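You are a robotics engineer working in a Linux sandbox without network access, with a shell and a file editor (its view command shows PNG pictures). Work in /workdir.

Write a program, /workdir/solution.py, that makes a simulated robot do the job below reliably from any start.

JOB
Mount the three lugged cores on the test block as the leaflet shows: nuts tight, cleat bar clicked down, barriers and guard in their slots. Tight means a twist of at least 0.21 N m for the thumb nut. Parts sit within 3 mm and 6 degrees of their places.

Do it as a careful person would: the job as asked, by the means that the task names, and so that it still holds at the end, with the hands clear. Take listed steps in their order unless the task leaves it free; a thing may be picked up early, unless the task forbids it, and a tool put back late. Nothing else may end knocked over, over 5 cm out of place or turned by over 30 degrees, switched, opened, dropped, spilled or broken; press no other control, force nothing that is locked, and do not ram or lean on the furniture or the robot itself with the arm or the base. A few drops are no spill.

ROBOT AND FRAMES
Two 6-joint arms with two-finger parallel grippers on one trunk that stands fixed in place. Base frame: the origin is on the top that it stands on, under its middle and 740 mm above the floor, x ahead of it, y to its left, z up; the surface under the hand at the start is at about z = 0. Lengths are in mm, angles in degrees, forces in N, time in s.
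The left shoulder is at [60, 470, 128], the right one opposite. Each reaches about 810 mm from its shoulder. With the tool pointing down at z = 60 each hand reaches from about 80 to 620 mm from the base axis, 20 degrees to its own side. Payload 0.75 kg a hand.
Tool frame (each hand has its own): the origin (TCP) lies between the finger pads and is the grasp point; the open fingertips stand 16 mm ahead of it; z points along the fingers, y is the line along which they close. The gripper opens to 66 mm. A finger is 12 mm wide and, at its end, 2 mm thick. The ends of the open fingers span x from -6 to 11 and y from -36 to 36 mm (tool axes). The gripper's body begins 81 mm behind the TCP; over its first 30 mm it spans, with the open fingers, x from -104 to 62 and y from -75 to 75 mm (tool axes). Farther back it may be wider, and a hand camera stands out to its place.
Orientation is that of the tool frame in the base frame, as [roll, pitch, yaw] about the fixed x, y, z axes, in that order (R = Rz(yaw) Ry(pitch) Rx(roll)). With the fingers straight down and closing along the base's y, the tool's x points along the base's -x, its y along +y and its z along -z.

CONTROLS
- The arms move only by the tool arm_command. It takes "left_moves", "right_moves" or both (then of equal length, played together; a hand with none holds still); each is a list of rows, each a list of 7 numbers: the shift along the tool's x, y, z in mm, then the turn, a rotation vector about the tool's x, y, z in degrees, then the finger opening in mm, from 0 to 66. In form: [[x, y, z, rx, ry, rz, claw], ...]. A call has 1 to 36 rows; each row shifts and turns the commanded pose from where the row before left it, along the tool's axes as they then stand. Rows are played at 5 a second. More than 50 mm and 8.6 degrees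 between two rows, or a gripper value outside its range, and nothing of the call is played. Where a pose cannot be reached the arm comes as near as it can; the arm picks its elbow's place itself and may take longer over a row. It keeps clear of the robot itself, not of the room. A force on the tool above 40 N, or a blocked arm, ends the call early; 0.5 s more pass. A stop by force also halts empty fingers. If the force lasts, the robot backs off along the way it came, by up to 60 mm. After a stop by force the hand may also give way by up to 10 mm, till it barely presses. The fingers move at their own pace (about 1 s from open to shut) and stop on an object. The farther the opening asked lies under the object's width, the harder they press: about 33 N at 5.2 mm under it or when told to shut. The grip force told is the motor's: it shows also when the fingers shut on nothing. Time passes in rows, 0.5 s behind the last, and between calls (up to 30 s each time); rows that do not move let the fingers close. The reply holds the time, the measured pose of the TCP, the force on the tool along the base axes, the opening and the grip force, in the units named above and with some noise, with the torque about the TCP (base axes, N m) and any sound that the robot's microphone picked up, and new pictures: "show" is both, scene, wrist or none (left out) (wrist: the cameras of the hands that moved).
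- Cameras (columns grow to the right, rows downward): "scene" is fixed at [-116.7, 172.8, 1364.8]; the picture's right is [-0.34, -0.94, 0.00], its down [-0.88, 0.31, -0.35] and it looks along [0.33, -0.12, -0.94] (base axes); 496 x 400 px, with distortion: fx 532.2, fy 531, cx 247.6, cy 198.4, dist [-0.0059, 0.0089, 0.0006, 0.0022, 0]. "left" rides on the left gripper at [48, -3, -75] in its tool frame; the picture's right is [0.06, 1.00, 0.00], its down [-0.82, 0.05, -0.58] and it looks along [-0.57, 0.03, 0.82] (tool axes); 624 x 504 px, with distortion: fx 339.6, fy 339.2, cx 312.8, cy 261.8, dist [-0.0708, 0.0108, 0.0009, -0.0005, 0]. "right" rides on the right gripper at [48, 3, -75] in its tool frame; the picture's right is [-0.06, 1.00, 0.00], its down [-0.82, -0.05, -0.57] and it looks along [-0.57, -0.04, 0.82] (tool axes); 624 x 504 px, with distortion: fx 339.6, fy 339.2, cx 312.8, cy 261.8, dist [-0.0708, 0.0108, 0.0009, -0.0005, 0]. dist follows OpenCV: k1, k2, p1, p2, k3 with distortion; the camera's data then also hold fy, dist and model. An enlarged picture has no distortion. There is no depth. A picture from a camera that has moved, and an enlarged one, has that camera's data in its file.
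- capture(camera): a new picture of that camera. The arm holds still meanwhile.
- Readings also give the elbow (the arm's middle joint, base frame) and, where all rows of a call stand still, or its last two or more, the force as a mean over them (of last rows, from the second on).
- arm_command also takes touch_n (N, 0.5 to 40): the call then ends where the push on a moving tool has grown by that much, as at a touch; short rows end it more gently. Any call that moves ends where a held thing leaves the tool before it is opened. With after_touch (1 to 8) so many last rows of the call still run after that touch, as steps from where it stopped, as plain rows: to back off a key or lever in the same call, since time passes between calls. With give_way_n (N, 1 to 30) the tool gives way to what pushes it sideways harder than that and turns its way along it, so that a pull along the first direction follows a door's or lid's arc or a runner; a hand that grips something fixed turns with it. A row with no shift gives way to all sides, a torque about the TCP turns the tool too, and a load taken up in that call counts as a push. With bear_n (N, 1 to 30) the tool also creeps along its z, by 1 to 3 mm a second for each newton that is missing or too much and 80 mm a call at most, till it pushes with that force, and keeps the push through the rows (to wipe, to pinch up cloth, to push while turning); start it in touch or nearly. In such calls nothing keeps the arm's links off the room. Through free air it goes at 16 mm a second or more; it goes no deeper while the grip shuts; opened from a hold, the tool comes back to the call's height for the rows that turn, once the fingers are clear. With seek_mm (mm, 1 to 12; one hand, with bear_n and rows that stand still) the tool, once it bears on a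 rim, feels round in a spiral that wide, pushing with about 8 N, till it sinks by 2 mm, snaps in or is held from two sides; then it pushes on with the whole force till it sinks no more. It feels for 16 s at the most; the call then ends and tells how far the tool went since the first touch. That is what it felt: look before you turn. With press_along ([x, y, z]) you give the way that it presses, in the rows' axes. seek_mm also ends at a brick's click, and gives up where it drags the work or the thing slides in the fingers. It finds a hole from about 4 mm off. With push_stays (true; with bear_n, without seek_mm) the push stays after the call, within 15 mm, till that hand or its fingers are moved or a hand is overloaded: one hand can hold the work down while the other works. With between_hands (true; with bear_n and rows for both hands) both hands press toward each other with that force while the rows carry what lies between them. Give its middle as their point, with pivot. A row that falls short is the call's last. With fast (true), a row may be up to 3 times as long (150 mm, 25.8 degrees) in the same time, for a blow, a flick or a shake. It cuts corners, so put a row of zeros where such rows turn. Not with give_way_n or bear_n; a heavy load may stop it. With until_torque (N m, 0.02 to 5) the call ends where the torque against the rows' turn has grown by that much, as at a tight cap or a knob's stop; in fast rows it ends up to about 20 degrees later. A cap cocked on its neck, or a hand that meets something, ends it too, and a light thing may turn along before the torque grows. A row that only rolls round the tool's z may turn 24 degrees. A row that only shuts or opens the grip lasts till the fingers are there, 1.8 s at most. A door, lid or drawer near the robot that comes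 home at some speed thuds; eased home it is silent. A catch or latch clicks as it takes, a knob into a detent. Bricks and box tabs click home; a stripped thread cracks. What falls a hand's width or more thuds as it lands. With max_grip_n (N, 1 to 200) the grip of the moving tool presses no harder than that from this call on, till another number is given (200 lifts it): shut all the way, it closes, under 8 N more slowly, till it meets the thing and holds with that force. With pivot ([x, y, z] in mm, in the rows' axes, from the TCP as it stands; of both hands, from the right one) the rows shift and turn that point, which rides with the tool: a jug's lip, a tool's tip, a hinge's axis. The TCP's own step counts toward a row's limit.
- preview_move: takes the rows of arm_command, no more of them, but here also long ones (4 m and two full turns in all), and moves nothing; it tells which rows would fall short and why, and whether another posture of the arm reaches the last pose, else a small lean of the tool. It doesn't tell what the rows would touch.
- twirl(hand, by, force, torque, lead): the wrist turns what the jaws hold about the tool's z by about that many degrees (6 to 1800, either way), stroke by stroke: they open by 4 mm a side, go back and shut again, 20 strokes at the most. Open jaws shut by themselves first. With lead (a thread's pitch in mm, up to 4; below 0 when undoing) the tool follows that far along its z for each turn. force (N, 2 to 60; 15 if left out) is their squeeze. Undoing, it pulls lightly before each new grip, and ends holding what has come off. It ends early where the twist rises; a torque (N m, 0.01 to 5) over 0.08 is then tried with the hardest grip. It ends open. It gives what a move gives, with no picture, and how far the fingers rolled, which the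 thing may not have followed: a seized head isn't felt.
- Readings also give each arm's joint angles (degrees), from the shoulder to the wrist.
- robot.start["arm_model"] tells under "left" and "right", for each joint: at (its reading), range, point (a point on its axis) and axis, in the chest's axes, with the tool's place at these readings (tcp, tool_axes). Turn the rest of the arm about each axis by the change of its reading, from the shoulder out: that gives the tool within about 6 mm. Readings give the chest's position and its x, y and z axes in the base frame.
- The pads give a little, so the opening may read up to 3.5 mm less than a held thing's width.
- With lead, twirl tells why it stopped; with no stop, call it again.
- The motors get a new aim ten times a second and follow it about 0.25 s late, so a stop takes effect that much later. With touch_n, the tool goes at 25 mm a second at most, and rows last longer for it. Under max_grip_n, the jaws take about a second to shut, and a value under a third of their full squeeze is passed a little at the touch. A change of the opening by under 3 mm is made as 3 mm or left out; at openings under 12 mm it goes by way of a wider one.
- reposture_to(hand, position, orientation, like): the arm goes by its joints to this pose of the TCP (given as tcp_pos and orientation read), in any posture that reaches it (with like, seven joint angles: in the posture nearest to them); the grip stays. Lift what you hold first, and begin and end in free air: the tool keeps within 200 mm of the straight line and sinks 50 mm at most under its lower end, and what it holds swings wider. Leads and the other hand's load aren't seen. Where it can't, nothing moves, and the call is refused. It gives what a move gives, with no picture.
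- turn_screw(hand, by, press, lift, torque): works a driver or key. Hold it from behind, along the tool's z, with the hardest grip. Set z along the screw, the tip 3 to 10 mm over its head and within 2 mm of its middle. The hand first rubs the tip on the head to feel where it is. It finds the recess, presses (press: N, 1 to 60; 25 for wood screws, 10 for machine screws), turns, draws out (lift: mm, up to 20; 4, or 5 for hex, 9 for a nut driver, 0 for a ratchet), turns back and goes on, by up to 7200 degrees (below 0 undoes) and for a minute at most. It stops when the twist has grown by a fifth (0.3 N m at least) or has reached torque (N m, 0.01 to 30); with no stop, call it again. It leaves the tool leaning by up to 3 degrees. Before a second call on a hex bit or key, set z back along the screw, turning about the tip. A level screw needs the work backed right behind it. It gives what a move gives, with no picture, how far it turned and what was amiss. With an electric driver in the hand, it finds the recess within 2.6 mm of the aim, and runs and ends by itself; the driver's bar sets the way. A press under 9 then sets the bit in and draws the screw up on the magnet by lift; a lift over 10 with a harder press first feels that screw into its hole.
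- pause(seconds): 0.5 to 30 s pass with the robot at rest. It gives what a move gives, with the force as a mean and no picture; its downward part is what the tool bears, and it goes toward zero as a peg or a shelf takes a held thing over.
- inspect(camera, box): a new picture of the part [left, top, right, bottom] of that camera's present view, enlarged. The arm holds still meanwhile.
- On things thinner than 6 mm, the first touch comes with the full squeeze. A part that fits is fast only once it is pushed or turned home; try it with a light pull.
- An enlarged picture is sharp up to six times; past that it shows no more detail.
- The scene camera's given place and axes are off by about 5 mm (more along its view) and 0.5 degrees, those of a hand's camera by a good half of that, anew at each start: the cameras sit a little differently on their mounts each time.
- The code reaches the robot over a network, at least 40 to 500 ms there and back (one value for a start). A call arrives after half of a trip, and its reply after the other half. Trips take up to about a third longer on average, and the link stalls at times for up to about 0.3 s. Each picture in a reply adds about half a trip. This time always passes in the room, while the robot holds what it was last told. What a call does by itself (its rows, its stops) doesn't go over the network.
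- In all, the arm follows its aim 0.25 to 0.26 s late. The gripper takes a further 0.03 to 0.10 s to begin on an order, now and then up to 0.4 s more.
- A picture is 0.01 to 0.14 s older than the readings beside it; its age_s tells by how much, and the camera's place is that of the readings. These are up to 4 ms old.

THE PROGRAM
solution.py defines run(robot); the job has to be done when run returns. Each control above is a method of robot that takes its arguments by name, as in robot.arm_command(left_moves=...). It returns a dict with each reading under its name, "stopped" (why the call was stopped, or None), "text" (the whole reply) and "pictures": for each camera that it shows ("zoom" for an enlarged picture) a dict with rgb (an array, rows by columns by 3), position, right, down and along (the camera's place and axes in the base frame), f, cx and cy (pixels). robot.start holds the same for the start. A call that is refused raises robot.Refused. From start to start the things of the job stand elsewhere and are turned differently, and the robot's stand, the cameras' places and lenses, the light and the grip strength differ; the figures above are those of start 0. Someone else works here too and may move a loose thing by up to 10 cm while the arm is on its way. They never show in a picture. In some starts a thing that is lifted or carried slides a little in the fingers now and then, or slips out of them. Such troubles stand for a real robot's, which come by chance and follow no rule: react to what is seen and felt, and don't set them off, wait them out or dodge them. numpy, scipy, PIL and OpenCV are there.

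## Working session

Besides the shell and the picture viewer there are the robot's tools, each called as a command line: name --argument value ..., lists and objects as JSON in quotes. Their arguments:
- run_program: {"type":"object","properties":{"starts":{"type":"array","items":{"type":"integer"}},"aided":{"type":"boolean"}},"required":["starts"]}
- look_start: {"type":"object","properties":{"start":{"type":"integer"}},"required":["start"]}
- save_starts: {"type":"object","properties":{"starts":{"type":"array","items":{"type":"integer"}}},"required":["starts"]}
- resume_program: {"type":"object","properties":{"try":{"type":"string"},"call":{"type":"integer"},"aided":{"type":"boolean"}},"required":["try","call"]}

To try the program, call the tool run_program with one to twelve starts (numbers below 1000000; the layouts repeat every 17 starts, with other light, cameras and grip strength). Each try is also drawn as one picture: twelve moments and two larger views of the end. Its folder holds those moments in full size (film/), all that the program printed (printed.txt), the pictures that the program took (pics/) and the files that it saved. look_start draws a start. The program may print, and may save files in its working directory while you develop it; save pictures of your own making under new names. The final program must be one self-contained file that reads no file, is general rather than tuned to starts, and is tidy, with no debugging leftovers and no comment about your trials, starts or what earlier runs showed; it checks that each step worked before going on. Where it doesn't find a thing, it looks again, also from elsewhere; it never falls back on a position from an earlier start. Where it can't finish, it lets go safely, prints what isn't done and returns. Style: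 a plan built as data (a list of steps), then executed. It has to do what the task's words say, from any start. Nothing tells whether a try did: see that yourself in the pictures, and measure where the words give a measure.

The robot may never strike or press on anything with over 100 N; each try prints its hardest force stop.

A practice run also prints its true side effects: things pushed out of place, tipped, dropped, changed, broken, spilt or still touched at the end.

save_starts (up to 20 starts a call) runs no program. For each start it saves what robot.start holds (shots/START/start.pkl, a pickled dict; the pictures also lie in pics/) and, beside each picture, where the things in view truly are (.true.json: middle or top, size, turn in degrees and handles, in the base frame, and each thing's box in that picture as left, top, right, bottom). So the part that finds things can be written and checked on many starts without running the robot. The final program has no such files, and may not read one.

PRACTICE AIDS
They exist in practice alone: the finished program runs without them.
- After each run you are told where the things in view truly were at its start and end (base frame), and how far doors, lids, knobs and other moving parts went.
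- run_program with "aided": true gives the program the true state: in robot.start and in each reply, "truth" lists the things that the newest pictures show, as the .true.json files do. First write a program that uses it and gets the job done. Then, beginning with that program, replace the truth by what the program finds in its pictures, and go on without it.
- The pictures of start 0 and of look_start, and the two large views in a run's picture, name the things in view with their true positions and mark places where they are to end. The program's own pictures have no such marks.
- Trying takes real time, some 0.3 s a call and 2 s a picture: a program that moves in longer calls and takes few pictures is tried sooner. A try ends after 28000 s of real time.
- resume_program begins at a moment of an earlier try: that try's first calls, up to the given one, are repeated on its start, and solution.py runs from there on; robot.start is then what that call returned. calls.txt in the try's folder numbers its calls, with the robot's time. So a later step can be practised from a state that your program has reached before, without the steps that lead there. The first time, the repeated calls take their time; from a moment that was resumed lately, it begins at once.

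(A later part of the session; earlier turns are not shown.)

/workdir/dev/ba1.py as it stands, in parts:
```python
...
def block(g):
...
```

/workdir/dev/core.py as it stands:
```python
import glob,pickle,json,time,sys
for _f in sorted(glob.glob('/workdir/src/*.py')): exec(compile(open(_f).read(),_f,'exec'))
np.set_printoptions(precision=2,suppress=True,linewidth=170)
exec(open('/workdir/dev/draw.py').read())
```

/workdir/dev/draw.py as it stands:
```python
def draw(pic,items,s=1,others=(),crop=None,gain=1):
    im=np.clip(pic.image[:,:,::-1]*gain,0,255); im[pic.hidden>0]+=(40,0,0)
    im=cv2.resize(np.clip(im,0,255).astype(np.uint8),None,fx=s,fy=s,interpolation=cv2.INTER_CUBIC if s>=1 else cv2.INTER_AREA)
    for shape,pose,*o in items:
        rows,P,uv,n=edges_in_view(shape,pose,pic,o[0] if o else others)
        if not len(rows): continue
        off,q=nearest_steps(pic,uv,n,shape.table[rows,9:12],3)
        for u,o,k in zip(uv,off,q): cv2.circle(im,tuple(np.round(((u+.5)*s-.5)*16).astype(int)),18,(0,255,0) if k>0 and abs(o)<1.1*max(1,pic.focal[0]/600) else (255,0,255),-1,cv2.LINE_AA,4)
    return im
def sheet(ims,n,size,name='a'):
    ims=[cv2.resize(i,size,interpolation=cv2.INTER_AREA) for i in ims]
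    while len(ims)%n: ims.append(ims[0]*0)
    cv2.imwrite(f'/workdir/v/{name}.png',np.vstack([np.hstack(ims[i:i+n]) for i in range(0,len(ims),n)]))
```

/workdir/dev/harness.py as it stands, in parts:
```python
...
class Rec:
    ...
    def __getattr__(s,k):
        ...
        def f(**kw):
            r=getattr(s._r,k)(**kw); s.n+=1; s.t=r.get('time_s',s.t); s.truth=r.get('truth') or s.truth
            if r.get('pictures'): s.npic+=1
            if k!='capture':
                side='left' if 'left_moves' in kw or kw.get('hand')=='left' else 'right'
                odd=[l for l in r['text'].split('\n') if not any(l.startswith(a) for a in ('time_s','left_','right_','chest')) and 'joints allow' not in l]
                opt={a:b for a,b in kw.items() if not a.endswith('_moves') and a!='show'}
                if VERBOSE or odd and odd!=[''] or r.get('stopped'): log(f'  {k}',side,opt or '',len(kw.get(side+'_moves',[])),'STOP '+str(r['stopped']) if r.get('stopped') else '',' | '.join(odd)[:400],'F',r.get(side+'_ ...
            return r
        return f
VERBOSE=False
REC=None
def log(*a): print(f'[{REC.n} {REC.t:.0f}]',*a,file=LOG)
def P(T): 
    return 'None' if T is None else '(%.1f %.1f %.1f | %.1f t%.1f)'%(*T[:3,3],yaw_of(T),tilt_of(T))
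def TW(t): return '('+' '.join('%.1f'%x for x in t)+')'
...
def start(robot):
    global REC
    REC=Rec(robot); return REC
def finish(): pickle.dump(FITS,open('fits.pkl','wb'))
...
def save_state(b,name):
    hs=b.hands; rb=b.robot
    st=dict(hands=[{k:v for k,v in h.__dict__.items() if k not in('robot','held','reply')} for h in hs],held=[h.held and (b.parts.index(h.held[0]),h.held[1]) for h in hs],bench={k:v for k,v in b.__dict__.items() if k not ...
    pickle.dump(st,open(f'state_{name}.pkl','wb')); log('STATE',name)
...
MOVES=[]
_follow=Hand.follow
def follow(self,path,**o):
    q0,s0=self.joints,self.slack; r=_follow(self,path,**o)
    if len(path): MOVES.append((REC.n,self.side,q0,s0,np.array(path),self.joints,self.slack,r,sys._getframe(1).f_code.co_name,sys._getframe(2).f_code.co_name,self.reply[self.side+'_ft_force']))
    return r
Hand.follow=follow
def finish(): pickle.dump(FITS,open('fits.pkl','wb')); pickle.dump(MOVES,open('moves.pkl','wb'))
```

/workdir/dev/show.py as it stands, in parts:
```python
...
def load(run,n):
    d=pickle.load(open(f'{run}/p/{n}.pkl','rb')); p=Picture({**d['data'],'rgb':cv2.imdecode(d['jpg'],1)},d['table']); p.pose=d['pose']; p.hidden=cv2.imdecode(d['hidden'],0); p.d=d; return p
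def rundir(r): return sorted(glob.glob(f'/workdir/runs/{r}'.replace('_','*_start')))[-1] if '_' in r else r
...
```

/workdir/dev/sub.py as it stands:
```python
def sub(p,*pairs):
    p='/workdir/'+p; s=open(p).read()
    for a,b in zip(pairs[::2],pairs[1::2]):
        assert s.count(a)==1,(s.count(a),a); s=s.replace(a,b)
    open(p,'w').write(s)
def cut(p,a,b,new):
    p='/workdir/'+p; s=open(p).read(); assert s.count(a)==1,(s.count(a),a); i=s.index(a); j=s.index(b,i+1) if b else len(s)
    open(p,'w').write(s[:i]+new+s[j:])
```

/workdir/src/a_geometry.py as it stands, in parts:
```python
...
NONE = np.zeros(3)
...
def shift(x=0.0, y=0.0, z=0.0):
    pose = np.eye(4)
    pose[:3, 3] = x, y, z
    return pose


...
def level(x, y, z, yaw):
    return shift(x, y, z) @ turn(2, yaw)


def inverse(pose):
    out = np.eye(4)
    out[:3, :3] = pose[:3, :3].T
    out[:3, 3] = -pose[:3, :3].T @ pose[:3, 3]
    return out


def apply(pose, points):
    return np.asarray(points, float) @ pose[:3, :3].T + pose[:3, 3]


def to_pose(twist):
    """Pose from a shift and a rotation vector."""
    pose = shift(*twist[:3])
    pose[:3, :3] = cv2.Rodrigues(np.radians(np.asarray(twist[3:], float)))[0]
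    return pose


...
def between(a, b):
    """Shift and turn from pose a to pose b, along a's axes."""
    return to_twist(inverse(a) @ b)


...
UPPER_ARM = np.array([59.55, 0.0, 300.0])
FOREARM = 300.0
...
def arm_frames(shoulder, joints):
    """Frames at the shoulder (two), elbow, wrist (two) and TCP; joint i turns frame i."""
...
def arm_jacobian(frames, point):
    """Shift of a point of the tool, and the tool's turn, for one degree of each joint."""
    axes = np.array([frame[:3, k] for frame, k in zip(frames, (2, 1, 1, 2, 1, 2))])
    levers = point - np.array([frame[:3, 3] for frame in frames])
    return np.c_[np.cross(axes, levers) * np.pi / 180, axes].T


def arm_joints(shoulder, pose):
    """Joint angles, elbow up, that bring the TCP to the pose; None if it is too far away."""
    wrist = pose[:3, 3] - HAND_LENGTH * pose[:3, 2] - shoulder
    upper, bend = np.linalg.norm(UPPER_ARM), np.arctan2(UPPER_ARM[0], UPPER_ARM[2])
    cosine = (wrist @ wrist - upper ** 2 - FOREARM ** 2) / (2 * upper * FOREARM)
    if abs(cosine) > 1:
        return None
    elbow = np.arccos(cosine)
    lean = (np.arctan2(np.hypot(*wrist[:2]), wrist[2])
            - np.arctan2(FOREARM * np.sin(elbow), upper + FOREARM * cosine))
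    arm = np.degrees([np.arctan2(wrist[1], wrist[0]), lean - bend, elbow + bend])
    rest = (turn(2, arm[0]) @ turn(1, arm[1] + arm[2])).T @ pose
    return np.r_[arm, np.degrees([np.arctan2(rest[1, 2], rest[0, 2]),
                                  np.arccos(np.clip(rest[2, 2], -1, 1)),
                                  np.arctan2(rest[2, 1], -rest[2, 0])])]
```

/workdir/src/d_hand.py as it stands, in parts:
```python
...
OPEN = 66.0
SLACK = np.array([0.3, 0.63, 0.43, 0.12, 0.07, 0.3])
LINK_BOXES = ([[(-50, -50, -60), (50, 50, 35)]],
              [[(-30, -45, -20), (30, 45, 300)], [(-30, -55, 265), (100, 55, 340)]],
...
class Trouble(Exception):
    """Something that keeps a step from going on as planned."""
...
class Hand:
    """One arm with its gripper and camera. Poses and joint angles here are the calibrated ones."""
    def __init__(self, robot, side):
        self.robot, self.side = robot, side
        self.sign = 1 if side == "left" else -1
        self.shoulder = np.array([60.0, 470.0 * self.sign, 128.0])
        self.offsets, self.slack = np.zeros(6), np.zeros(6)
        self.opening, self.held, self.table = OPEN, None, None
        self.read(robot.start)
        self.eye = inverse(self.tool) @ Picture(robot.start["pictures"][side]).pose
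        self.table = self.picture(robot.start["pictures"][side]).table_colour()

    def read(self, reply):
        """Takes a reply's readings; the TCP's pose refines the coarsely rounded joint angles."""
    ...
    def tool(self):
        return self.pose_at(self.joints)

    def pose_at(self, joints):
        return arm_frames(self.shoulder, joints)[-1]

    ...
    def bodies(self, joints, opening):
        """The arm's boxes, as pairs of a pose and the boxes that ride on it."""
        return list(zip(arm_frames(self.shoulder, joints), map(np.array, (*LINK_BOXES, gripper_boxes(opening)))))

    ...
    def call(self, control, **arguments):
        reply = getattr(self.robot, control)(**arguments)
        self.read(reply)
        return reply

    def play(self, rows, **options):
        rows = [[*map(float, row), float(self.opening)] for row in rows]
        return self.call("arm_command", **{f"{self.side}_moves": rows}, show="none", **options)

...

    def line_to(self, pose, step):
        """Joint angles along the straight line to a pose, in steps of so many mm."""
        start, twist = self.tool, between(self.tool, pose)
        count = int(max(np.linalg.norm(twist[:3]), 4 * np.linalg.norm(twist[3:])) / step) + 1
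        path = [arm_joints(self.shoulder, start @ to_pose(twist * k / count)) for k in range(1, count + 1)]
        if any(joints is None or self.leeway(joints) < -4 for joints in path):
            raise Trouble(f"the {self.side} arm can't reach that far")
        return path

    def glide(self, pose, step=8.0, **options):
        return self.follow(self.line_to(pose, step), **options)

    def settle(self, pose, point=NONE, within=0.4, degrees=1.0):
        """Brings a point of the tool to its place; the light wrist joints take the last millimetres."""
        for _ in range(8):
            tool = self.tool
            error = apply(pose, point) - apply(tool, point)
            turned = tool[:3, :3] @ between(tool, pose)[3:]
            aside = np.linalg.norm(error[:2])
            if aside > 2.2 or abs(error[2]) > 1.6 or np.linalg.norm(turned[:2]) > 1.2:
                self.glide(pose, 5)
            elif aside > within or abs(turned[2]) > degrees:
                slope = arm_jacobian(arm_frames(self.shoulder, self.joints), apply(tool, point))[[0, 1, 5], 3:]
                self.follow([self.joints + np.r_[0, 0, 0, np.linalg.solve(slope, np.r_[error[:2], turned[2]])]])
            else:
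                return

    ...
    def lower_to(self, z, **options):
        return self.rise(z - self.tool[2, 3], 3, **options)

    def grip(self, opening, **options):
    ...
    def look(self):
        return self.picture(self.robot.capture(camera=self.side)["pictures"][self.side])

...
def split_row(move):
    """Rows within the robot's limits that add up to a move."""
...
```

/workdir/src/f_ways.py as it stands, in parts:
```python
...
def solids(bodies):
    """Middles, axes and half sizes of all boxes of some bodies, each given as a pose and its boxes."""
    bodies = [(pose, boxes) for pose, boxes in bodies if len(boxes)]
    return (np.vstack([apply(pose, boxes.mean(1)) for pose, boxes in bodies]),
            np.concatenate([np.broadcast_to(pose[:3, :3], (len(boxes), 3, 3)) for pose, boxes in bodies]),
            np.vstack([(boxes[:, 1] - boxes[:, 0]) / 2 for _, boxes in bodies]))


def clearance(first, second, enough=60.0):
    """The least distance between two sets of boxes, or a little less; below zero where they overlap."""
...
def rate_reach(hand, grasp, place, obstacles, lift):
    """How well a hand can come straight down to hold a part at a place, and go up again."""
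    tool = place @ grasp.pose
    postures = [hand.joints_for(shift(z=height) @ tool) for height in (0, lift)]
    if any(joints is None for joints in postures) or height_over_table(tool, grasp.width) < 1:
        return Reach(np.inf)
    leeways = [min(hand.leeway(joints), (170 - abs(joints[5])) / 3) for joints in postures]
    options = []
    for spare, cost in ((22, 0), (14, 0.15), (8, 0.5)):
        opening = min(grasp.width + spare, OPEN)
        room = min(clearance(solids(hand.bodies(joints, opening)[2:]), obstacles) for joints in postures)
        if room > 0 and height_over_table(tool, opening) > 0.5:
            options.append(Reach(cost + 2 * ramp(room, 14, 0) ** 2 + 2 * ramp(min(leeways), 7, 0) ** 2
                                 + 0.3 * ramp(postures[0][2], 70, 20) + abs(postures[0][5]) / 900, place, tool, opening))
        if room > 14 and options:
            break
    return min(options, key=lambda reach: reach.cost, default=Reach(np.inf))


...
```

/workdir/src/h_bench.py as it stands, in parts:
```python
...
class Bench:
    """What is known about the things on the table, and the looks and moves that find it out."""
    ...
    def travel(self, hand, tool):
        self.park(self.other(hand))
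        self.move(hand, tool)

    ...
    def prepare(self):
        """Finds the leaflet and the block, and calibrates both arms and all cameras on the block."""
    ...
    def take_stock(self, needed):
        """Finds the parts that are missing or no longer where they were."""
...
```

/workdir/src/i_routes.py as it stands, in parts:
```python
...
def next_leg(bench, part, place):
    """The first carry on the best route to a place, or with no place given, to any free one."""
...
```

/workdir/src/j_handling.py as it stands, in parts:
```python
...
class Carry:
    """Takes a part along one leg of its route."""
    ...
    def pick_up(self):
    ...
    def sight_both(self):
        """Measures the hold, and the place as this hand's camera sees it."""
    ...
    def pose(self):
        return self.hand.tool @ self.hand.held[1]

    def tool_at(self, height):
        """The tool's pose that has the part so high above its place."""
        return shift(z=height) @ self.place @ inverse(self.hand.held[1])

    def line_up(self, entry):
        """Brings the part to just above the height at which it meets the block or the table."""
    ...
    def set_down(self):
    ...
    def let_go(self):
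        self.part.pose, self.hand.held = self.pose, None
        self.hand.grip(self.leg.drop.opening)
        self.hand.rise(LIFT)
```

resume_program --try "016_start1" --call 186

```text
start 1: the program ran to its end; ended at 510 s after 32 calls; force stops 0; side effects: none; picture: runs/017_start1/film.png
truly, at the start (base frame, mm): lugged core middle [102.0, 179.0, 9.0], turned -82.0 degrees; lugged core middle [292.0, 276.0, 9.0], turned -86.0 degrees; lugged core middle [121.0, 293.0, 9.0], turned -63.0 degrees; phase barrier middle [278.0, -183.0, 42.0], turned -88.0 degrees; phase barrier middle [279.0, -243.0, 42.0], turned -88.0 degrees; terminal guard middle [423.0, 463.0, 47.0], turned 59.0 degrees; thumb nut middle [467.0, 117.0, 9.0], turned -100.0 degrees; thumb nut middle [427.0, -89.0, 9.0], turned 95.0 degrees; thumb nut middle [201.0, -169.0, 9.0], turned 95.0 degrees; cleat bar middle [461.0, -264.0, 12.0], turned 173.0 degrees; slotted plywood holder middle [278.0, -213.0, 13.0], turned -88.0 degrees; leaflet middle [620.0, 109.0, 133.0], turned -89.0 degrees
truly, at the end (base frame, mm): lugged core middle [257.0, 51.0, 41.0], turned -90.0 degrees; lugged core middle [258.0, -25.0, 41.0], turned -90.0 degrees; lugged core middle [258.0, 125.0, 41.0], turned -90.0 degrees; phase barrier middle [278.0, -183.0, 42.0], turned -88.0 degrees; phase barrier middle [279.0, -243.0, 42.0], turned -88.0 degrees; terminal guard middle [423.0, 463.0, 47.0], turned 59.0 degrees; thumb nut middle [467.0, 117.0, 9.0], turned -100.0 degrees; thumb nut middle [201.0, -169.0, 9.0], turned 95.0 degrees; cleat bar middle [461.0, -264.0, 12.0], turned 173.0 degrees; leaflet middle [620.0, 109.0, 133.0], turned -89.0 degrees; slotted plywood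 holder middle [278.0, -213.0, 13.0], turned -88.0 degrees
```

```bash
cd /workdir; cut -c1-420 runs/017_start1/log.txt | head -c 4500; cat > dev/mv.py <<'E'
from show import *
M=pickle.load(open(rundir(sys.argv[1])+'/moves.pkl','rb')); a,b=int(sys.argv[2]),int(sys.argv[3])
f=lambda v:' '.join('%5.2f'%x for x in v)
for n,side,q0,s0,path,q1,s1,r,c1,c2,F in M:
    if a<=n<=b:
        sh=np.array([60,470*(1 if side=='left' else -1),128.]); e=arm_frames(sh,q1)[-1][:3,3]-arm_frames(sh,path[-1])[-1][:3,3]
        print(n,c1[:4],c2[:6],'want',f(np.clip(path[-1]-q0,-9.9,99)),'| err',f(q1-path[-1]),'| s0',f(s0[:3]),'| mm',f(e))
E
cd dev; python3 mv.py 017_1 190 215
```

```text
[186 0] PICK thumb nut left grasp (-4.1 0.0 22.3 0.0 153.0 0.0) cost 1.1 0.3 0.1 open 51 51 (424.0 -90.4 -0.7 | -59.7 t0.3) -> (317.8 124.0 46.0 | -14.9 t0.0) 
[188 422]  part (1.5 0.9 0.7 -0.2 -0.3 0.0) 78 90
[190 424]  part (-0.2 0.2 0.2 0.1 -0.3 -0.0) 72 90
[191 426]  settled (-0.5 -0.5 0.7) (0.0 -0.2 0.2)
[192 429]  lowered 6.5 True F [0.9, -2.2, 3.2]
[196 434]  hold (2.6 0.0 4.1 -0.4 -0.3 0.1) px 1.3 46 64 w 26.1
[198 440]  hold (2.6 0.0 4.1 -0.4 -0.3 0.1) px 0.2 48 64 w 26.1
[198 440]    block (-0.5 0.2 -0.1 -0.0 0.1 0.0) 215 245 part off (-1.5 0.5 61.0 -0.5 -0.8 0.2)
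[200 443]  hold (2.6 0.0 4.1 -0.4 -0.3 0.1) px 0.3 52 64 w 26.1
[200 443]    block (-0.4 0.8 0.8 0.1 -0.0 0.1) 189 215 part off (0.1 -0.7 13.1 -0.5 0.2 0.1)
[202 445]  hold (2.6 0.0 4.1 -0.4 -0.3 0.1) px 0.3 46 64 w 26.1
[202 445]    block (-0.5 0.6 0.2 0.1 0.1 0.1) 174 194 part off (1.1 0.2 4.3 0.2 0.3 -0.2)
[210 456]  settled (0.3 -0.3 1.3) (-0.2 -0.3 0.2)
[210 456] STATE c
[211 457]   arm_command left  3   F [-0.4, 3.0, 4.6] T [0.1, -0.08, 0.12] w 26.1
[211 457]  lowered 0.0 True F [-0.4, 3.0, 4.6]
[212 457]  hold (2.6 0.0 4.1 -0.4 -0.3 0.1) px 0.3 44 64 w 26.1
[212 457]    block (-0.6 0.6 0.1 0.1 0.0 0.2) 163 186 part off (-0.5 1.8 -0.3 0.5 -0.4 0.1)
[213 466]   twirl left {'hand': 'left', 'by': 90, 'lead': 1.25, 'torque': 0.3} 0  fingers rolled: 90.0 | strokes: 2 F [-1.1, -0.6, 3.2] T [-0.09, -0.02, 0.11] w 41.3
[213 466] (-1.2 0.2 0.4 0.3 -0.4 88.8) (306.4 123.4 69.7 | 74.4 t153.0)
[215 504]   twirl left {'hand': 'left', 'by': 360, 'lead': 1.25, 'torque': 0.3} 0 STOP the force on the tool changed by as much as was asked; the commanded pose is now the measured one stopped: the force on the tool changed by as much as was asked; the commanded pose is now the measured one | fingers rolled: 130.0 | strokes: 2 F [0.4, 0.1, 0.7] T [-0.08, 0.13, -0.11] w 65.8
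[215 504] (-2.5 -0.8 -0.0 2.6 3.1 152.4) (296.8 123.3 76.9 | -122.4 t151.7)
[217 510]   twirl left {'hand': 'left', 'by': 1800, 'lead': 1.25, 'torque': 0.3} 0 STOP the jaws are shut, and hold nothing fingers rolled: 0.0 | strokes: 0 | stopped: the jaws are shut, and hold nothing F [-0.5, -0.2, -0.8] T [-0.1, -0.05, -0.08] w 0.0
[217 510] (-0.0 -0.0 -0.0 -0.1 0.0 -0.1) (296.6 123.2 77.1 | -122.7 t151.7)
191 glid pick_u want  0.01 -0.09  0.39 -0.12 -1.02 -0.18 | err -0.05 -0.16  0.22 -0.02 -0.24  0.18 | s0 -0.30 -0.63  0.43 | mm -0.47 -0.49  0.74
192 glid rise want -0.00  0.88  1.53 -0.06 -2.41  0.10 | err -0.04 -0.34 -0.48 -0.14  0.46 -0.20 | s0 -0.26 -0.47  0.21 | mm -0.09 -1.38  6.50
194 glid rise want -0.00 -0.22 -0.36  0.02  0.57 -0.03 | err -0.05  0.20  0.37  0.09 -0.44  0.40 | s0 -0.26  0.63  0.43 | mm -0.51  0.17 -4.05
195 glid rise want  0.00 -1.75 -6.42  0.17  8.17 -0.32 | err -0.05  0.02  0.56 -0.06 -0.37  0.25 | s0 -0.25 -0.63 -0.43 | mm -1.03  0.13 -3.44
197 move f want -5.71 -9.90 68.49 26.60 -9.90 -9.90 | err -0.26 -1.11  0.46  0.50  0.04 -0.78 | s0 -0.19 -0.63 -0.43 | mm -1.49  1.54  5.92
199 glid line_u want  0.29  4.54  3.65  2.54 -6.76 -3.70 | err  0.20 -0.07  0.09 -0.35 -0.45  0.09 | s0 -0.30 -0.63  0.43 | mm  0.44 -0.41 -0.00
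201 glid line_u want -0.17  0.96  0.74  1.33 -1.13 -1.38 | err  0.19  0.28 -0.48 -0.53  0.41  0.90 | s0  0.10  0.63  0.43 | mm  1.06 -0.26 -0.20
203 sett f want  0.00  0.00  0.00 -0.41  0.10  0.06 | err -0.11  0.03  0.54  0.22  0.02 -0.97 | s0 -0.30  0.35  0.43 | mm -1.67  2.53 -2.98
204 glid settle want -0.13 -0.24 -0.05  0.80 -0.51 -0.11 | err -0.07  0.22 -0.00  0.01 -0.01  0.12 | s0 -0.19  0.32 -0.11 | mm -0.46 -0.17 -1.58
205 sett f want  0.00  0.00  0.00  0.21  0.00 -0.33 | err  0.01 -0.08 -0.06  0.21 -0.20  0.14 | s0 -0.23 -0.63 -0.43 | mm  0.80 -0.91  1.23
206 sett f want  0.00  0.00  0.00 -0.32  0.31 -0.01 | err -0.12 -0.08  0.02  0.29 -0.10 -0.20 | s0 -0.25 -0.55 -0.37 | mm -0.09 -0.70  0.81
207 sett f want  0.00  0.00  0.00  0.03  0.20 -0.08 | err -0.02 -0.05 -0.11 -0.52  0.24  0.10 | s0 -0.13 -0.48 -0.39 | mm -1.01 -0.13  0.29
208 sett f want  0.00  0.00  0.00  0.47 -0.03  0.00 | err  0.04  0.01 -0.01  0.05 -0.10 -0.01 | s0 -0.10 -0.43 -0.28 | mm  0.36 -0.17  0.06
209 sett f want  0.00  0.00  0.00 -0.14  0.07  0.09 | err -0.02 -0.01  0.00  0.21 -0.18 -0.12 | s0 -0.14 -0.44 -0.27 | mm  0.40 -0.58  0.39
210 sett f want  0.00  0.00  0.00 -0.16  0.19  0.08 | err  0.00 -0.05  0.01  0.11 -0.09 -0.06 | s0 -0.12 -0.43 -0.27 | mm  0.27 -0.24  0.45
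211 glid rise want  0.00  0.59  0.46  0.56 -0.91 -0.76 | err -0.05 -0.29  0.47  0.44  0.05 -0.54 | s0 -0.12 -0.38 -0.28 | mm -0.54  2.32  0.03
```

```bash
cd /workdir; python3 - <<'E'
exec(open('/workdir/dev/sub.py').read())
sub('dev/harness.py',"            if r.get('pictures'): s.npic+=1\n","            if k!='capture': CALLS.append((s.n,k,kw,{a:b for a,b in r.items() if a not in('pictures','truth')}))\n",
"VERBOSE=False\n","VERBOSE=False; CALLS=[]\n","pickle.dump(MOVES,open('moves.pkl','wb'))","pickle.dump(MOVES,open('moves.pkl','wb')); pickle.dump(({a:b for a,b in REC.start.items() if a not in('pictures','truth')},CALLS),open('calls.pkl','wb'))")
E
cat > solution.py <<'E'
exec(open('/workdir/dev/harness.py').read())
def bring(b,part,place):
    while True:
        leg=next_leg(b,part,place); c=Carry(b,part,leg); c.pick_up(); c.set_down(); c.let_go()
        if leg.last: return
def run(robot):
    global VERBOSE
    robot=start(robot)
    try:
        b=Bench(robot)
        b.prepare(); b.take_stock(GUARD); save_state(b,'a')
        for step in PLAN[:3]:
            part=[p for p in b.parts if p.kind is step.kind][0]
            bring(b,part,b.block@step.place); part.mounted=True
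        save_state(b,'b')
        NUT.grasps=NUT.grasps[7:8]
        part=min([p for p in b.parts if p.kind is NUT],key=lambda p:p.pose[1,3])
        leg=next_leg(b,part,b.block@PLAN[5].place@shift(z=10)); c=Carry(b,part,leg); c.pick_up()
        h=c.hand; b.travel(h,c.tool_at(LIFT)); c.line_up(0); save_state(b,'c'); VERBOSE=True
        h.lower_to(c.tool_at(-0.5)[2,3]); c.sight_both()
        for i in range(3):
            q=h.joints; r=h.call('twirl',hand=h.side,by=[90,360,1800][i],lead=1.25,torque=0.3); log(TW(h.joints-q),P(h.tool)); h.look()
    except Trouble as e: log('END',e)
    finally: finish()
E
```

```text
(no output)
```

run_program --starts '[4,8]'

```text
start 4: the program ran to its end; ended at 258 s after 118 calls; force stops 0; side effects: none; picture: runs/018_start4/film.png
truly, at the start (base frame, mm): lugged core middle [256.0, 338.0, 9.0], turned 23.0 degrees; lugged core middle [384.0, 333.0, 9.0], turned -174.0 degrees; lugged core middle [464.0, -25.0, 9.0], turned -7.0 degrees; phase barrier middle [315.0, -196.0, 42.0], turned -100.0 degrees; phase barrier middle [304.0, -255.0, 42.0], turned -100.0 degrees; terminal guard middle [464.0, 375.0, 47.0], turned 91.0 degrees; thumb nut middle [174.0, 6.0, 9.0], turned -63.0 degrees; thumb nut middle [203.0, -264.0, 9.0], turned -3.0 degrees; thumb nut middle [575.0, -252.0, 9.0], turned 14.0 degrees; cleat bar middle [443.0, -231.0, 12.0], turned -93.0 degrees; slotted plywood holder middle [309.0, -226.0, 13.0], turned -100.0 degrees; leaflet middle [639.0, 108.0, 133.0], turned -89.0 degrees
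truly, at the end (base frame, mm): lugged core middle [307.0, 0.0, 41.0], turned -91.0 degrees; lugged core middle [384.0, 333.0, 9.0], turned -174.0 degrees; lugged core middle [306.0, 75.0, 41.0], turned -90.0 degrees; phase barrier middle [315.0, -196.0, 42.0], turned -100.0 degrees; phase barrier middle [304.0, -255.0, 42.0], turned -100.0 degrees; terminal guard middle [464.0, 375.0, 47.0], turned 91.0 degrees; thumb nut middle [174.0, 6.0, 9.0], turned -63.0 degrees; thumb nut middle [203.0, -264.0, 9.0], turned -3.0 degrees; thumb nut middle [575.0, -252.0, 9.0], turned 14.0 degrees; cleat bar middle [443.0, -231.0, 12.0], turned -93.0 degrees; slotted plywood holder middle [309.0, -226.0, 13.0], turned -100.0 degrees; leaflet middle [639.0, 108.0, 133.0], turned -89.0 degrees

start 8: the program ran to its end; ended at 199 s after 72 calls; force stops 0; side effects: none; picture: runs/018_start8/film.png
truly, at the start (base frame, mm): lugged core middle [370.0, 201.0, 9.0], turned -75.0 degrees; lugged core middle [332.0, 270.0, 9.0], turned -95.0 degrees; lugged core middle [207.0, 412.0, 9.0], turned 133.0 degrees; phase barrier middle [286.0, -214.0, 42.0], turned -110.0 degrees; phase barrier middle [266.0, -270.0, 42.0], turned -110.0 degrees; terminal guard middle [495.0, 391.0, 47.0], turned 74.0 degrees; thumb nut middle [204.0, -11.0, 9.0], turned 15.0 degrees; thumb nut middle [162.0, -244.0, 9.0], turned -93.0 degrees; thumb nut middle [172.0, -149.0, 9.0], turned 83.0 degrees; cleat bar middle [481.0, -97.0, 12.0], turned 71.0 degrees; slotted plywood holder middle [276.0, -242.0, 13.0], turned -110.0 degrees; leaflet middle [665.0, -6.0, 133.0], turned -89.0 degrees
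truly, at the end (base frame, mm): lugged core middle [370.0, 201.0, 9.0], turned -75.0 degrees; lugged core middle [332.0, 270.0, 9.0], turned -95.0 degrees; lugged core middle [207.0, 412.0, 9.0], turned 133.0 degrees; phase barrier middle [286.0, -214.0, 42.0], turned -110.0 degrees; phase barrier middle [266.0, -270.0, 42.0], turned -110.0 degrees; terminal guard middle [495.0, 391.0, 47.0], turned 74.0 degrees; thumb nut middle [204.0, -11.0, 9.0], turned 15.0 degrees; thumb nut middle [162.0, -244.0, 9.0], turned -93.0 degrees; thumb nut middle [172.0, -149.0, 9.0], turned 83.0 degrees; cleat bar middle [481.0, -97.0, 12.0], turned 71.0 degrees; slotted plywood holder middle [276.0, -242.0, 13.0], turned -110.0 degrees
```

```bash
cd /workdir; for k in 4 8; do tail -12 runs/018_start$k/log.txt | cut -c1-200; done; cat > dev/sag.py <<'E'
from show import *
def grav(q,sh):
    F=arm_frames(sh,q); Pp=[f[:3,3] for f in F]; A=[f[:3,k] for f,k in zip(F,(2,1,1,2,1,2))]; T=F[-1]
    ms=[(.8,(Pp[1]+Pp[2])/2,1),(.65,(Pp[2]+Pp[3])/2,2),(.9,Pp[3]+T[:3,2]*80,4),(.1,T[:3,3]+T[:3,:3]@[48,0,-85],5)]
    return np.array([sum(np.cross(c-Pp[j],[0,0,-9.8*m])@A[j] for m,c,k in ms if k>=j) for j in range(6)])/1000
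def track(run):
    S,C=pickle.load(open(rundir(run)+'/calls.pkl','rb')); out=[]
    for side in ('left','right'):
        h=Hand.__new__(Hand); h.side=side; h.sign=1 if side=='left' else -1; h.shoulder=np.array([60,470*h.sign,128.]); h.read(S); c=h.pose_at(h.readings); last=np.zeros(6); cq=h.readings
        for n,k,kw,r in C:
            if side+'_moves' not in kw:
                if kw.get('hand')==side: break
                continue
            run_=np.zeros(6)
            for row in kw[side+'_moves']:
                c=c@to_pose(row[:6]); q=arm_joints(h.shoulder,c)
                if q is None: q=cq
                d=q-cq; last=np.where(d*last>0,last+d,np.where(abs(d)>1e-6,d,last)); cq=q
            h.read(r)
            if r['stopped'] or 'out of reach' in r['text']: break
            out.append((side,n,h.readings,cq-h.readings,last,grav(h.readings,h.shoulder)))
    return out
if __name__=='__main__':
  for run in sys.argv[1:]:
    O=track(run)
    for side in ('left','right'):
        o=[x for x in O if x[0]==side]; D,L,G=(np.array([x[i] for x in o]) for i in (3,4,5)); print(run,side,len(o))
        for j in range(6):
            m=abs(L[:,j])>2.5; s=np.sign(L[m,j]); g=G[m,j]; A=np.c_[np.ones(m.sum()),s,g-0*g.mean(),s*(abs(g)-abs(g).mean())]
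            x=np.linalg.lstsq(np.r_[A,.05*np.eye(4)],np.r_[D[m,j],np.zeros(4)],rcond=None)[0]; print('  j',j,m.sum(),'const,slack,g,slack*g',x,'res %.2f'%np.std(D[m,j]-A@x),'g %.2f..%.2f'%(g.min(),g.max()))
E
cd dev; python3 sag.py 018_4 018_8
```

```text
[107 242]    block (-0.2 -0.1 0.4 0.1 0.1 0.0) 142 155 part off (-0.4 -0.4 3.0 0.2 -0.2 -0.1)
[109 245]  hold (0.6 0.1 -1.1 0.4 -0.2 -0.5) px 0.6 61 75 w 16.9
[109 245]    block (0.1 -0.2 -0.0 -0.0 0.0 0.1) 194 204 part off (-1.5 -1.3 42.4 -0.0 0.3 -0.4)
[111 247]  hold (0.6 0.1 -1.1 0.4 -0.2 -0.5) px 0.5 61 75 w 16.9
[111 247]    block (0.0 -0.1 0.5 0.0 0.1 0.0) 166 174 part off (0.5 -0.0 34.4 -0.0 -0.2 0.1)
[113 249]  hold (0.6 0.1 -1.1 0.4 -0.2 -0.5) px 0.5 63 75 w 16.9
[113 249]    block (-0.1 -0.2 0.2 0.0 0.1 0.0) 150 151 part off (0.3 0.4 23.0 0.0 -0.4 0.1)
[114 250]  settled (0.3 0.1 0.1) (0.2 0.1 0.5)
[115 253]  lowered 0.7 True F [0.7, -2.5, 4.5]
[116 253]  hold (0.6 0.1 -1.1 0.4 -0.2 -0.5) px 0.5 57 64 w 16.9
[116 253]    block (-0.1 -0.0 0.3 0.1 0.1 0.1) 139 145 part off (0.1 0.8 0.2 -0.2 -0.2 -0.4)
[118 258] END neither hand can bring the blue core there
[65 192]   arm_command left  5  left hand out of reach, approached as far as the arm can: row 1 (row 1: the arm would meet the robot's body; short by 8.0 mm and 1.0 degrees) F [0.6, 0.0, 3.9] T [-0.05
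[66 193]   arm_command left  5  left hand out of reach, approached as far as the arm can: row 1 (row 1: the arm would meet the robot's body; short by 8.0 mm and 1.0 degrees) F [1.0, -0.9, 2.9] T [-0.0
[67 194]   arm_command left  5  left hand out of reach, approached as far as the arm can: row 1 (row 1: the arm would meet the robot's body; short by 8.0 mm and 1.0 degrees) F [0.9, 0.5, 3.2] T [-0.03
[68 195]   arm_command left  5  left hand out of reach, approached as far as the arm can: row 1 (row 1: the arm would meet the robot's body; short by 9.0 mm and 1.0 degrees) F [0.5, 0.0, 3.3] T [-0.05
[69 196]   arm_command left  5  left hand out of reach, approached as far as the arm can: row 1 (row 1: the arm would meet the robot's body; short by 8.0 mm and 1.0 degrees) F [0.6, 0.4, 2.4] T [0.0, 
[70 197]   arm_command left  5  left hand out of reach, approached as far as the arm can: row 1 (row 1: the arm would meet the robot's body; short by 8.0 mm and 1.0 degrees) F [1.5, 0.4, 1.8] T [-0.03
[71 198]   arm_command left  5  left hand out of reach, approached as far as the arm can: row 1 (row 1: the arm would meet the robot's body; short by 8.0 mm and 1.0 degrees) F [1.2, 0.9, 2.4] T [-0.01
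[71 198]  settled (-3.2 0.9 17.1) (1.2 -0.8 0.3)
[72 199]   arm_command left  13  left hand out of reach, approached as far as the arm can: row 1 (row 1: the arm would meet the robot's body; short by 7.0 mm and 1.0 degrees) F [0.2, -0.2, 2.9] T [-0.
[72 199]  lowered 33.0 False F [0.2, -0.2, 2.9]
[72 199] TROUBLE in pick_up : the fingers met something on the way to the red core
[72 199] END the fingers met something on the way to the red core
018_4 left 56
  j 0 22 const,slack,g,slack*g [-0.41 -0.09  0.    0.  ] res 0.46 g 0.00..0.00
  j 1 33 const,slack,g,slack*g [ 0.65  0.65 -0.13  0.06] res 0.17 g 2.03..9.77
  j 2 45 const,slack,g,slack*g [-1.54  0.58  0.4   0.05] res 0.37 g 2.76..4.18
  j 3 15 const,slack,g,slack*g [ 0.01 -0.32 -3.66 -7.15] res 0.21 g -0.35..0.30
  j 4 45 const,slack,g,slack*g [-0.08  0.15 -0.97  0.75] res 0.30 g -0.29..0.25
  j 5 27 const,slack,g,slack*g [-0.34  0.53 -0.95  3.32] res 0.49 g -0.01..0.01
018_4 right 19
  j 0 19 const,slack,g,slack*g [0.18 0.06 0.   0.  ] res 0.33 g 0.00..0.00
  j 1 18 const,slack,g,slack*g [ 0.66  0.54 -0.19  0.08] res 0.20 g 1.96..8.70
  j 2 18 const,slack,g,slack*g [-1.96  0.08  0.51  0.19] res 0.46 g 3.64..4.17
  j 3 10 const,slack,g,slack*g [0.36 1.58 9.7  7.9 ] res 0.35 g -0.23..0.31
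  j 4 16 const,slack,g,slack*g [-0.02  0.   -2.55 -3.38] res 0.31 g -0.09..0.28
  j 5 17 const,slack,g,slack*g [ 0.09  0.4  -5.1   4.12] res 0.39 g -0.01..0.02
018_8 left 16
  j 0 14 const,slack,g,slack*g [-0.4  -0.04  0.    0.  ] res 0.45 g 0.00..0.00
  j 1 14 const,slack,g,slack*g [ 1.03  0.55 -0.2  -0.01] res 0.14 g 0.25..8.72
  j 2 15 const,slack,g,slack*g [-1.53  0.24  0.33  0.02] res 0.43 g 3.46..4.20
  j 3 8 const,slack,g,slack*g [ 0.1   0.73  2.56 -1.58] res 0.18 g -0.34..0.19
  j 4 14 const,slack,g,slack*g [ 0.28  0.04 -1.76  0.1 ] res 0.37 g -0.08..0.28
  j 5 16 const,slack,g,slack*g [-0.3  -0.07 -1.3  -4.98] res 0.46 g -0.01..0.02
018_8 right 18
  j 0 17 const,slack,g,slack*g [ 0.32 -0.08  0.    0.  ] res 0.54 g 0.00..0.00
  j 1 16 const,slack,g,slack*g [ 0.76  0.5  -0.13  0.03] res 0.15 g 1.99..8.76
  j 2 17 const,slack,g,slack*g [-4.58  0.26  1.12 -0.5 ] res 0.42 g 3.65..4.19
  j 3 7 const,slack,g,slack*g [-0.25  0.65  2.66 -2.79] res 0.19 g -0.17..0.36
  j 4 16 const,slack,g,slack*g [ 0.26 -0.04 -2.15 -0.42] res 0.32 g -0.07..0.27
  j 5 18 const,slack,g,slack*g [ 0.18  0.18 -4.61  5.2 ] res 0.62 g -0.01..0.02
```

```bash
cd /workdir; grep -m2 -A1 "PICK\|out of reach" runs/018_start8/log.txt | cut -c1-330; cd dev; cat > sag2.py <<'E'
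from sag import *
def track(run,side):
    S,C=pickle.load(open(rundir(run)+'/calls.pkl','rb')); out=[]
    h=Hand.__new__(Hand); h.side=side; h.sign=1 if side=='left' else -1; h.shoulder=np.array([60,470*h.sign,128.]); h.read(S); c0=h.pose_at(h.readings); M=np.eye(4); last=np.zeros(6); cq=h.readings
    for n,k,kw,r in C:
        if side+'_moves' not in kw:
            if kw.get('hand')==side: break
            continue
        for row in kw[side+'_moves']:
            M=M@to_pose(row[:6]); q=arm_joints(h.shoulder,c0@M)
            if q is None: q=cq
            d=q-cq; last=np.where(d*last>0,last+d,np.where(abs(d)>1e-6,d,last)); cq=q
        h.read(r)
        if r['stopped'] or 'out of reach' in r['text']: break
        out.append((h.readings,M,last,grav(h.readings,h.shoulder)))
    return h.shoulder,c0,out
if __name__=='__main__':
  for run in sys.argv[1:]:
    for side in ('left','right'):
        sh,c0,o=track(run,side); L=np.array([x[2] for x in o]); G=np.array([x[3] for x in o])
        def res(x,show=False):
            D=np.array([arm_joints(sh,c0@to_pose(x)@M)-q for q,M,_,_ in o]); R=[]
            for j in range(6):
                m=abs(L[:,j])>2.5; s=np.sign(L[m,j]); g=G[m,j]; A=np.c_[s,g*(j in(1,2,3,4)),s*(g-6)*(j==1)]
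                y=np.linalg.lstsq(np.r_[A,.01*np.eye(3)],np.r_[D[m,j],np.zeros(3)],rcond=None)[0]; R+=list(D[m,j]-A@y)
                if show: print('  j',j,m.sum(),'slack,g,slack*g',np.round(y,3),'res %.2f'%np.std(D[m,j]-A@y))
            return np.array(R)
        x=least_squares(res,np.zeros(6),loss='soft_l1',f_scale=.2).x; T=c0@to_pose(x); print(run,side,x,T[:3,3],Rotation.from_matrix(T[:3,:3]).as_euler('xyz',degrees=True)); res(x,True)
E
python3 sag2.py 018_4 018_8
```

```text
[57 173] PICK red core left grasp (0.0 1.0 20.0 -127.3 127.3 0.0) cost 0.0 1.0 0.1 open 32 40 (209.4 411.0 -0.4 | 132.9 t0.6) -> (310.1 75.8 32.0 | -90.2 t0.0) 
[60 185]  part (0.6 0.6 -0.6 -0.3 0.1 0.4) 85 89
[61 187]   arm_command left  6  left hand out of reach, approached as far as the arm can: row 1 (row 1: the arm would meet the robot's body; short by 4.0 mm and 1.0 degrees) F [0.7, 1.5, 3.9] T [-0.04, 0.09, -0.02] w 65.9
[62 187]  part (0.3 -0.1 0.4 0.3 -0.0 -0.1) 85 88
018_4 left [ 0.49  1.06 -9.97  1.07 -0.77 -0.02] [343.42  80.57 242.12] [-179.94    0.04  179.56]
  j 0 22 slack,g,slack*g [0.28 0.   0.  ] res 0.08
  j 1 33 slack,g,slack*g [ 0.63 -0.15  0.07] res 0.12
  j 2 45 slack,g,slack*g [ 0.54 -0.13  0.  ] res 0.23
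  j 3 15 slack,g,slack*g [0.17 0.07 0.  ] res 0.09
  j 4 45 slack,g,slack*g [ 0.16 -0.58  0.  ] res 0.21
  j 5 27 slack,g,slack*g [0.32 0.   0.  ] res 0.17
018_4 right [-0.85  0.21 -7.4  -0.84 -1.04  0.1 ] [ 351.07 -226.98  241.6 ] [ 179.76    0.17 -179.76]
  j 0 19 slack,g,slack*g [0.28 0.   0.  ] res 0.10
  j 1 18 slack,g,slack*g [ 0.64 -0.16  0.1 ] res 0.12
  j 2 18 slack,g,slack*g [ 0.46 -0.18  0.  ] res 0.18
  j 3 10 slack,g,slack*g [-0.03 -1.03  0.  ] res 0.16
  j 4 16 slack,g,slack*g [ 0.14 -0.21  0.  ] res 0.23
  j 5 17 slack,g,slack*g [0.32 0.   0.  ] res 0.17
018_8 left [ 0.53 -0.27 -8.08  1.1  -0.89  0.02] [320.24 148.21 240.96] [-179.83    0.15  179.74]
  j 0 14 slack,g,slack*g [0.37 0.   0.  ] res 0.17
  j 1 14 slack,g,slack*g [ 0.55 -0.16  0.08] res 0.13
  j 2 15 slack,g,slack*g [ 0.48 -0.12  0.  ] res 0.11
  j 3 8 slack,g,slack*g [ 0.07 -0.5   0.  ] res 0.06
  j 4 14 slack,g,slack*g [ 0.09 -1.01  0.  ] res 0.17
  j 5 16 slack,g,slack*g [0.2 0.  0. ] res 0.14
018_8 right [  0.23  -0.53 -11.04  -1.17  -1.     0.04] [345.89 -63.69 242.58] [ 179.99    0.19 -179.48]
  j 0 17 slack,g,slack*g [0.34 0.   0.  ] res 0.10
  j 1 16 slack,g,slack*g [ 0.58 -0.15  0.07] res 0.11
  j 2 17 slack,g,slack*g [ 0.53 -0.14  0.  ] res 0.18
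  j 3 7 slack,g,slack*g [-0.   -0.89  0.  ] res 0.14
  j 4 16 slack,g,slack*g [ 0.04 -0.91  0.  ] res 0.19
  j 5 18 slack,g,slack*g [0.15 0.   0.  ] res 0.17
```

```bash
cd /workdir; python3 - <<'E'
exec(open('/workdir/dev/sub.py').read())
sub('src/a_geometry.py','def arm_joints(','''def arm_loads(joints):
    """The torque, in N m, that the arm's own weight puts on each joint."""
    frames, loads = arm_frames(NONE, joints), np.zeros(6)
    for link, kg, middle in ((1, 0.8, UPPER_ARM / 2), (2, 0.65, FOREARM / 2 * Z), (4, 1.0, 82 * Z)):
        rise = arm_jacobian(frames, apply(frames[link], middle))[2, :link + 1] * 0.18 / np.pi
        loads[:link + 1] -= 9.8 * kg * rise
    return loads


def arm_joints(''')
sub('src/d_hand.py','SLACK = np.array([0.3, 0.63, 0.43, 0.12, 0.07, 0.3])\n','''SAG = np.array([0, 0.15, 0.14, 0.8, 0.8, 0])
SLACK, SLACK_BY_LOAD = np.array([0.3, 0.15, 0.48, 0.1, 0.08, 0.28]), np.array([0, 0.075, 0, 0, 0, 0])
''')
cut('src/d_hand.py','    def follow(','    def line_to','''    def aim_for(self, readings, drag):
        """The pose to ask for: past the sag, and past the slack on the side that each joint drags on."""
        loads = arm_loads(readings)
        return self.pose_at(readings - SAG * loads + drag * (SLACK + SLACK_BY_LOAD * abs(loads)))

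    def follow(self, path, **options):
        """Runs through a list of joint angles; tells whether it got to their end."""
        while len(path):
            before, there, drag, rows = self.readings, self.readings, self.drag, []
            aim = self.aim_for(there, drag)
            while len(path) and len(rows) < 33:
                step, path = path[0] - self.offsets - there, path[1:]
                moves = (abs(step) > 0.07) | (step * drag > 0)
                there, drag = there + step * moves, np.where(moves, np.sign(step), drag)
                last, aim = aim, self.aim_for(there, drag)
                rows += split_row(inverse(last) @ aim)
            reply = self.play(rows + [np.zeros(6)], **options)
            if reply["stopped"] or "out of reach" in reply["text"]:
                self.drag = np.zeros(6)
                return False
            slack = SLACK + SLACK_BY_LOAD * abs(arm_loads(there))
            self.drag = np.where(abs(self.readings - before) > 2 * slack, drag,
                                 np.clip(drag + (there - self.readings) / slack, -1, 1))
        return True

''')
sub('src/d_hand.py','self.offsets, self.slack =','self.offsets, self.drag =',
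'''        return self.rise(z - self.tool[2, 3], 3, **options)
''','''        """Goes straight down to a height, making up once for falling short."""
        free = self.rise(z - self.tool[2, 3], 3, **options)
        short = self.tool[2, 3] - z
        return self.rise(-min(short, 3), 3, **options) if free and short > 1 else free
''',
'''            if aside > 2.2 or abs(error[2]) > 1.6 or np.linalg.norm(turned[:2]) > 1.2:
                self.glide(pose, 5)
''','''            if aside > 3 or abs(error[2]) > 2.5 or np.linalg.norm(turned[:2]) > 1.5:
                if not self.glide(pose, 5):
                    raise Trouble(f"the {self.side} arm can't get there")
''','within=0.4','within=0.5')
sub('src/f_ways.py','''        room = min(clearance(solids(hand.bodies(joints, opening)[2:]), obstacles) for joints in postures)
''','''        arms = [hand.bodies(joints, opening) for joints in postures]
        room = min(min(clearance(solids(arm[2:]), obstacles), clearance(solids(arm[4:]), solids(arm[:2])) - 22)
                   for arm in arms)
''')
sub('dev/harness.py','q0,s0=self.joints,self.slack','q0,s0=self.joints,self.drag','self.joints,self.slack,r','self.joints,self.drag,r')
E
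cat > solution.py <<'E'
exec(open('/workdir/dev/harness.py').read())
def bring(b,part,place):
    while True:
        leg=next_leg(b,part,place); c=Carry(b,part,leg); c.pick_up(); c.set_down(); c.let_go()
        if leg.last: return
def run(robot):
    global VERBOSE
    robot=start(robot)
    try:
        b=Bench(robot)
        b.prepare(); b.take_stock(GUARD); save_state(b,'a')
        for step in PLAN[:3]:
            part=[p for p in b.parts if p.kind is step.kind][0]
            bring(b,part,b.block@step.place); part.mounted=True
        save_state(b,'b')
        NUT.grasps=NUT.grasps[7:8]
        part=min([p for p in b.parts if p.kind is NUT],key=lambda p:p.pose[1,3])
        leg=next_leg(b,part,b.block@PLAN[5].place@shift(z=10)); leg.drop.place=b.block@PLAN[5].place@level(0,0,10,-135+180*0)
        c=Carry(b,part,leg); c.pick_up()
        h=c.hand; b.travel(h,c.tool_at(LIFT)); c.line_up(0); save_state(b,'c'); VERBOSE=True
        for dz in (0,-2,-2,-2,-2): h.rise(dz or c.tool_at(0)[2,3]-h.tool[2,3],2); log('z',TW(between(c.place,c.pose)))
        c.sight_both()
    except Trouble as e: log('END',e)
    finally: finish()
E
```

```text
(no output)
```

run_program --starts '[1,8]'

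```text
start 1: the program ran to its end; ended at 431 s after 193 calls; force stops 0; side effects: lug nut2 is still touched; picture: runs/019_start1/film.png
truly, at the start (base frame, mm): lugged core middle [102.0, 179.0, 9.0], turned -82.0 degrees; lugged core middle [292.0, 276.0, 9.0], turned -86.0 degrees; lugged core middle [121.0, 293.0, 9.0], turned -63.0 degrees; phase barrier middle [278.0, -183.0, 42.0], turned -88.0 degrees; phase barrier middle [279.0, -243.0, 42.0], turned -88.0 degrees; terminal guard middle [423.0, 463.0, 47.0], turned 59.0 degrees; thumb nut middle [467.0, 117.0, 9.0], turned -100.0 degrees; thumb nut middle [427.0, -89.0, 9.0], turned 95.0 degrees; thumb nut middle [201.0, -169.0, 9.0], turned 95.0 degrees; cleat bar middle [461.0, -264.0, 12.0], turned 173.0 degrees; slotted plywood holder middle [278.0, -213.0, 13.0], turned -88.0 degrees; leaflet middle [620.0, 109.0, 133.0], turned -89.0 degrees
truly, at the end (base frame, mm): lugged core middle [257.0, 51.0, 41.0], turned -90.0 degrees; lugged core middle [257.0, -24.0, 41.0], turned -90.0 degrees; lugged core middle [257.0, 124.0, 41.0], turned -90.0 degrees; phase barrier middle [278.0, -183.0, 42.0], turned -88.0 degrees; phase barrier middle [279.0, -243.0, 42.0], turned -88.0 degrees; terminal guard middle [423.0, 463.0, 47.0], turned 59.0 degrees; thumb nut middle [467.0, 117.0, 9.0], turned -100.0 degrees; thumb nut middle [320.0, -25.0, 52.0], turned -112.0 degrees; cleat bar middle [461.0, -264.0, 12.0], turned 173.0 degrees; slotted plywood holder middle [278.0, -213.0, 13.0], turned -88.0 degrees; leaflet middle [620.0, 109.0, 133.0], turned -89.0 degrees

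start 8: the program ran to its end; ended at 179 s after 59 calls; force stops 0; side effects: none; picture: runs/019_start8/film.png
truly, at the start (base frame, mm): lugged core middle [370.0, 201.0, 9.0], turned -75.0 degrees; lugged core middle [332.0, 270.0, 9.0], turned -95.0 degrees; lugged core middle [207.0, 412.0, 9.0], turned 133.0 degrees; phase barrier middle [286.0, -214.0, 42.0], turned -110.0 degrees; phase barrier middle [266.0, -270.0, 42.0], turned -110.0 degrees; terminal guard middle [495.0, 391.0, 47.0], turned 74.0 degrees; thumb nut middle [204.0, -11.0, 9.0], turned 15.0 degrees; thumb nut middle [162.0, -244.0, 9.0], turned -93.0 degrees; thumb nut middle [172.0, -149.0, 9.0], turned 83.0 degrees; cleat bar middle [481.0, -97.0, 12.0], turned 71.0 degrees; slotted plywood holder middle [276.0, -242.0, 13.0], turned -110.0 degrees; leaflet middle [665.0, -6.0, 133.0], turned -89.0 degrees
truly, at the end (base frame, mm): lugged core middle [370.0, 201.0, 9.0], turned -75.0 degrees; lugged core middle [332.0, 270.0, 9.0], turned -95.0 degrees; lugged core middle [280.0, 459.0, 9.0], turned 129.0 degrees; phase barrier middle [286.0, -214.0, 42.0], turned -110.0 degrees; phase barrier middle [266.0, -270.0, 42.0], turned -110.0 degrees; terminal guard middle [495.0, 391.0, 47.0], turned 74.0 degrees; thumb nut middle [204.0, -11.0, 9.0], turned 15.0 degrees; thumb nut middle [162.0, -244.0, 9.0], turned -93.0 degrees; thumb nut middle [172.0, -149.0, 9.0], turned 83.0 degrees; cleat bar middle [481.0, -97.0, 12.0], turned 71.0 degrees; slotted plywood holder middle [276.0, -242.0, 13.0], turned -110.0 degrees
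```

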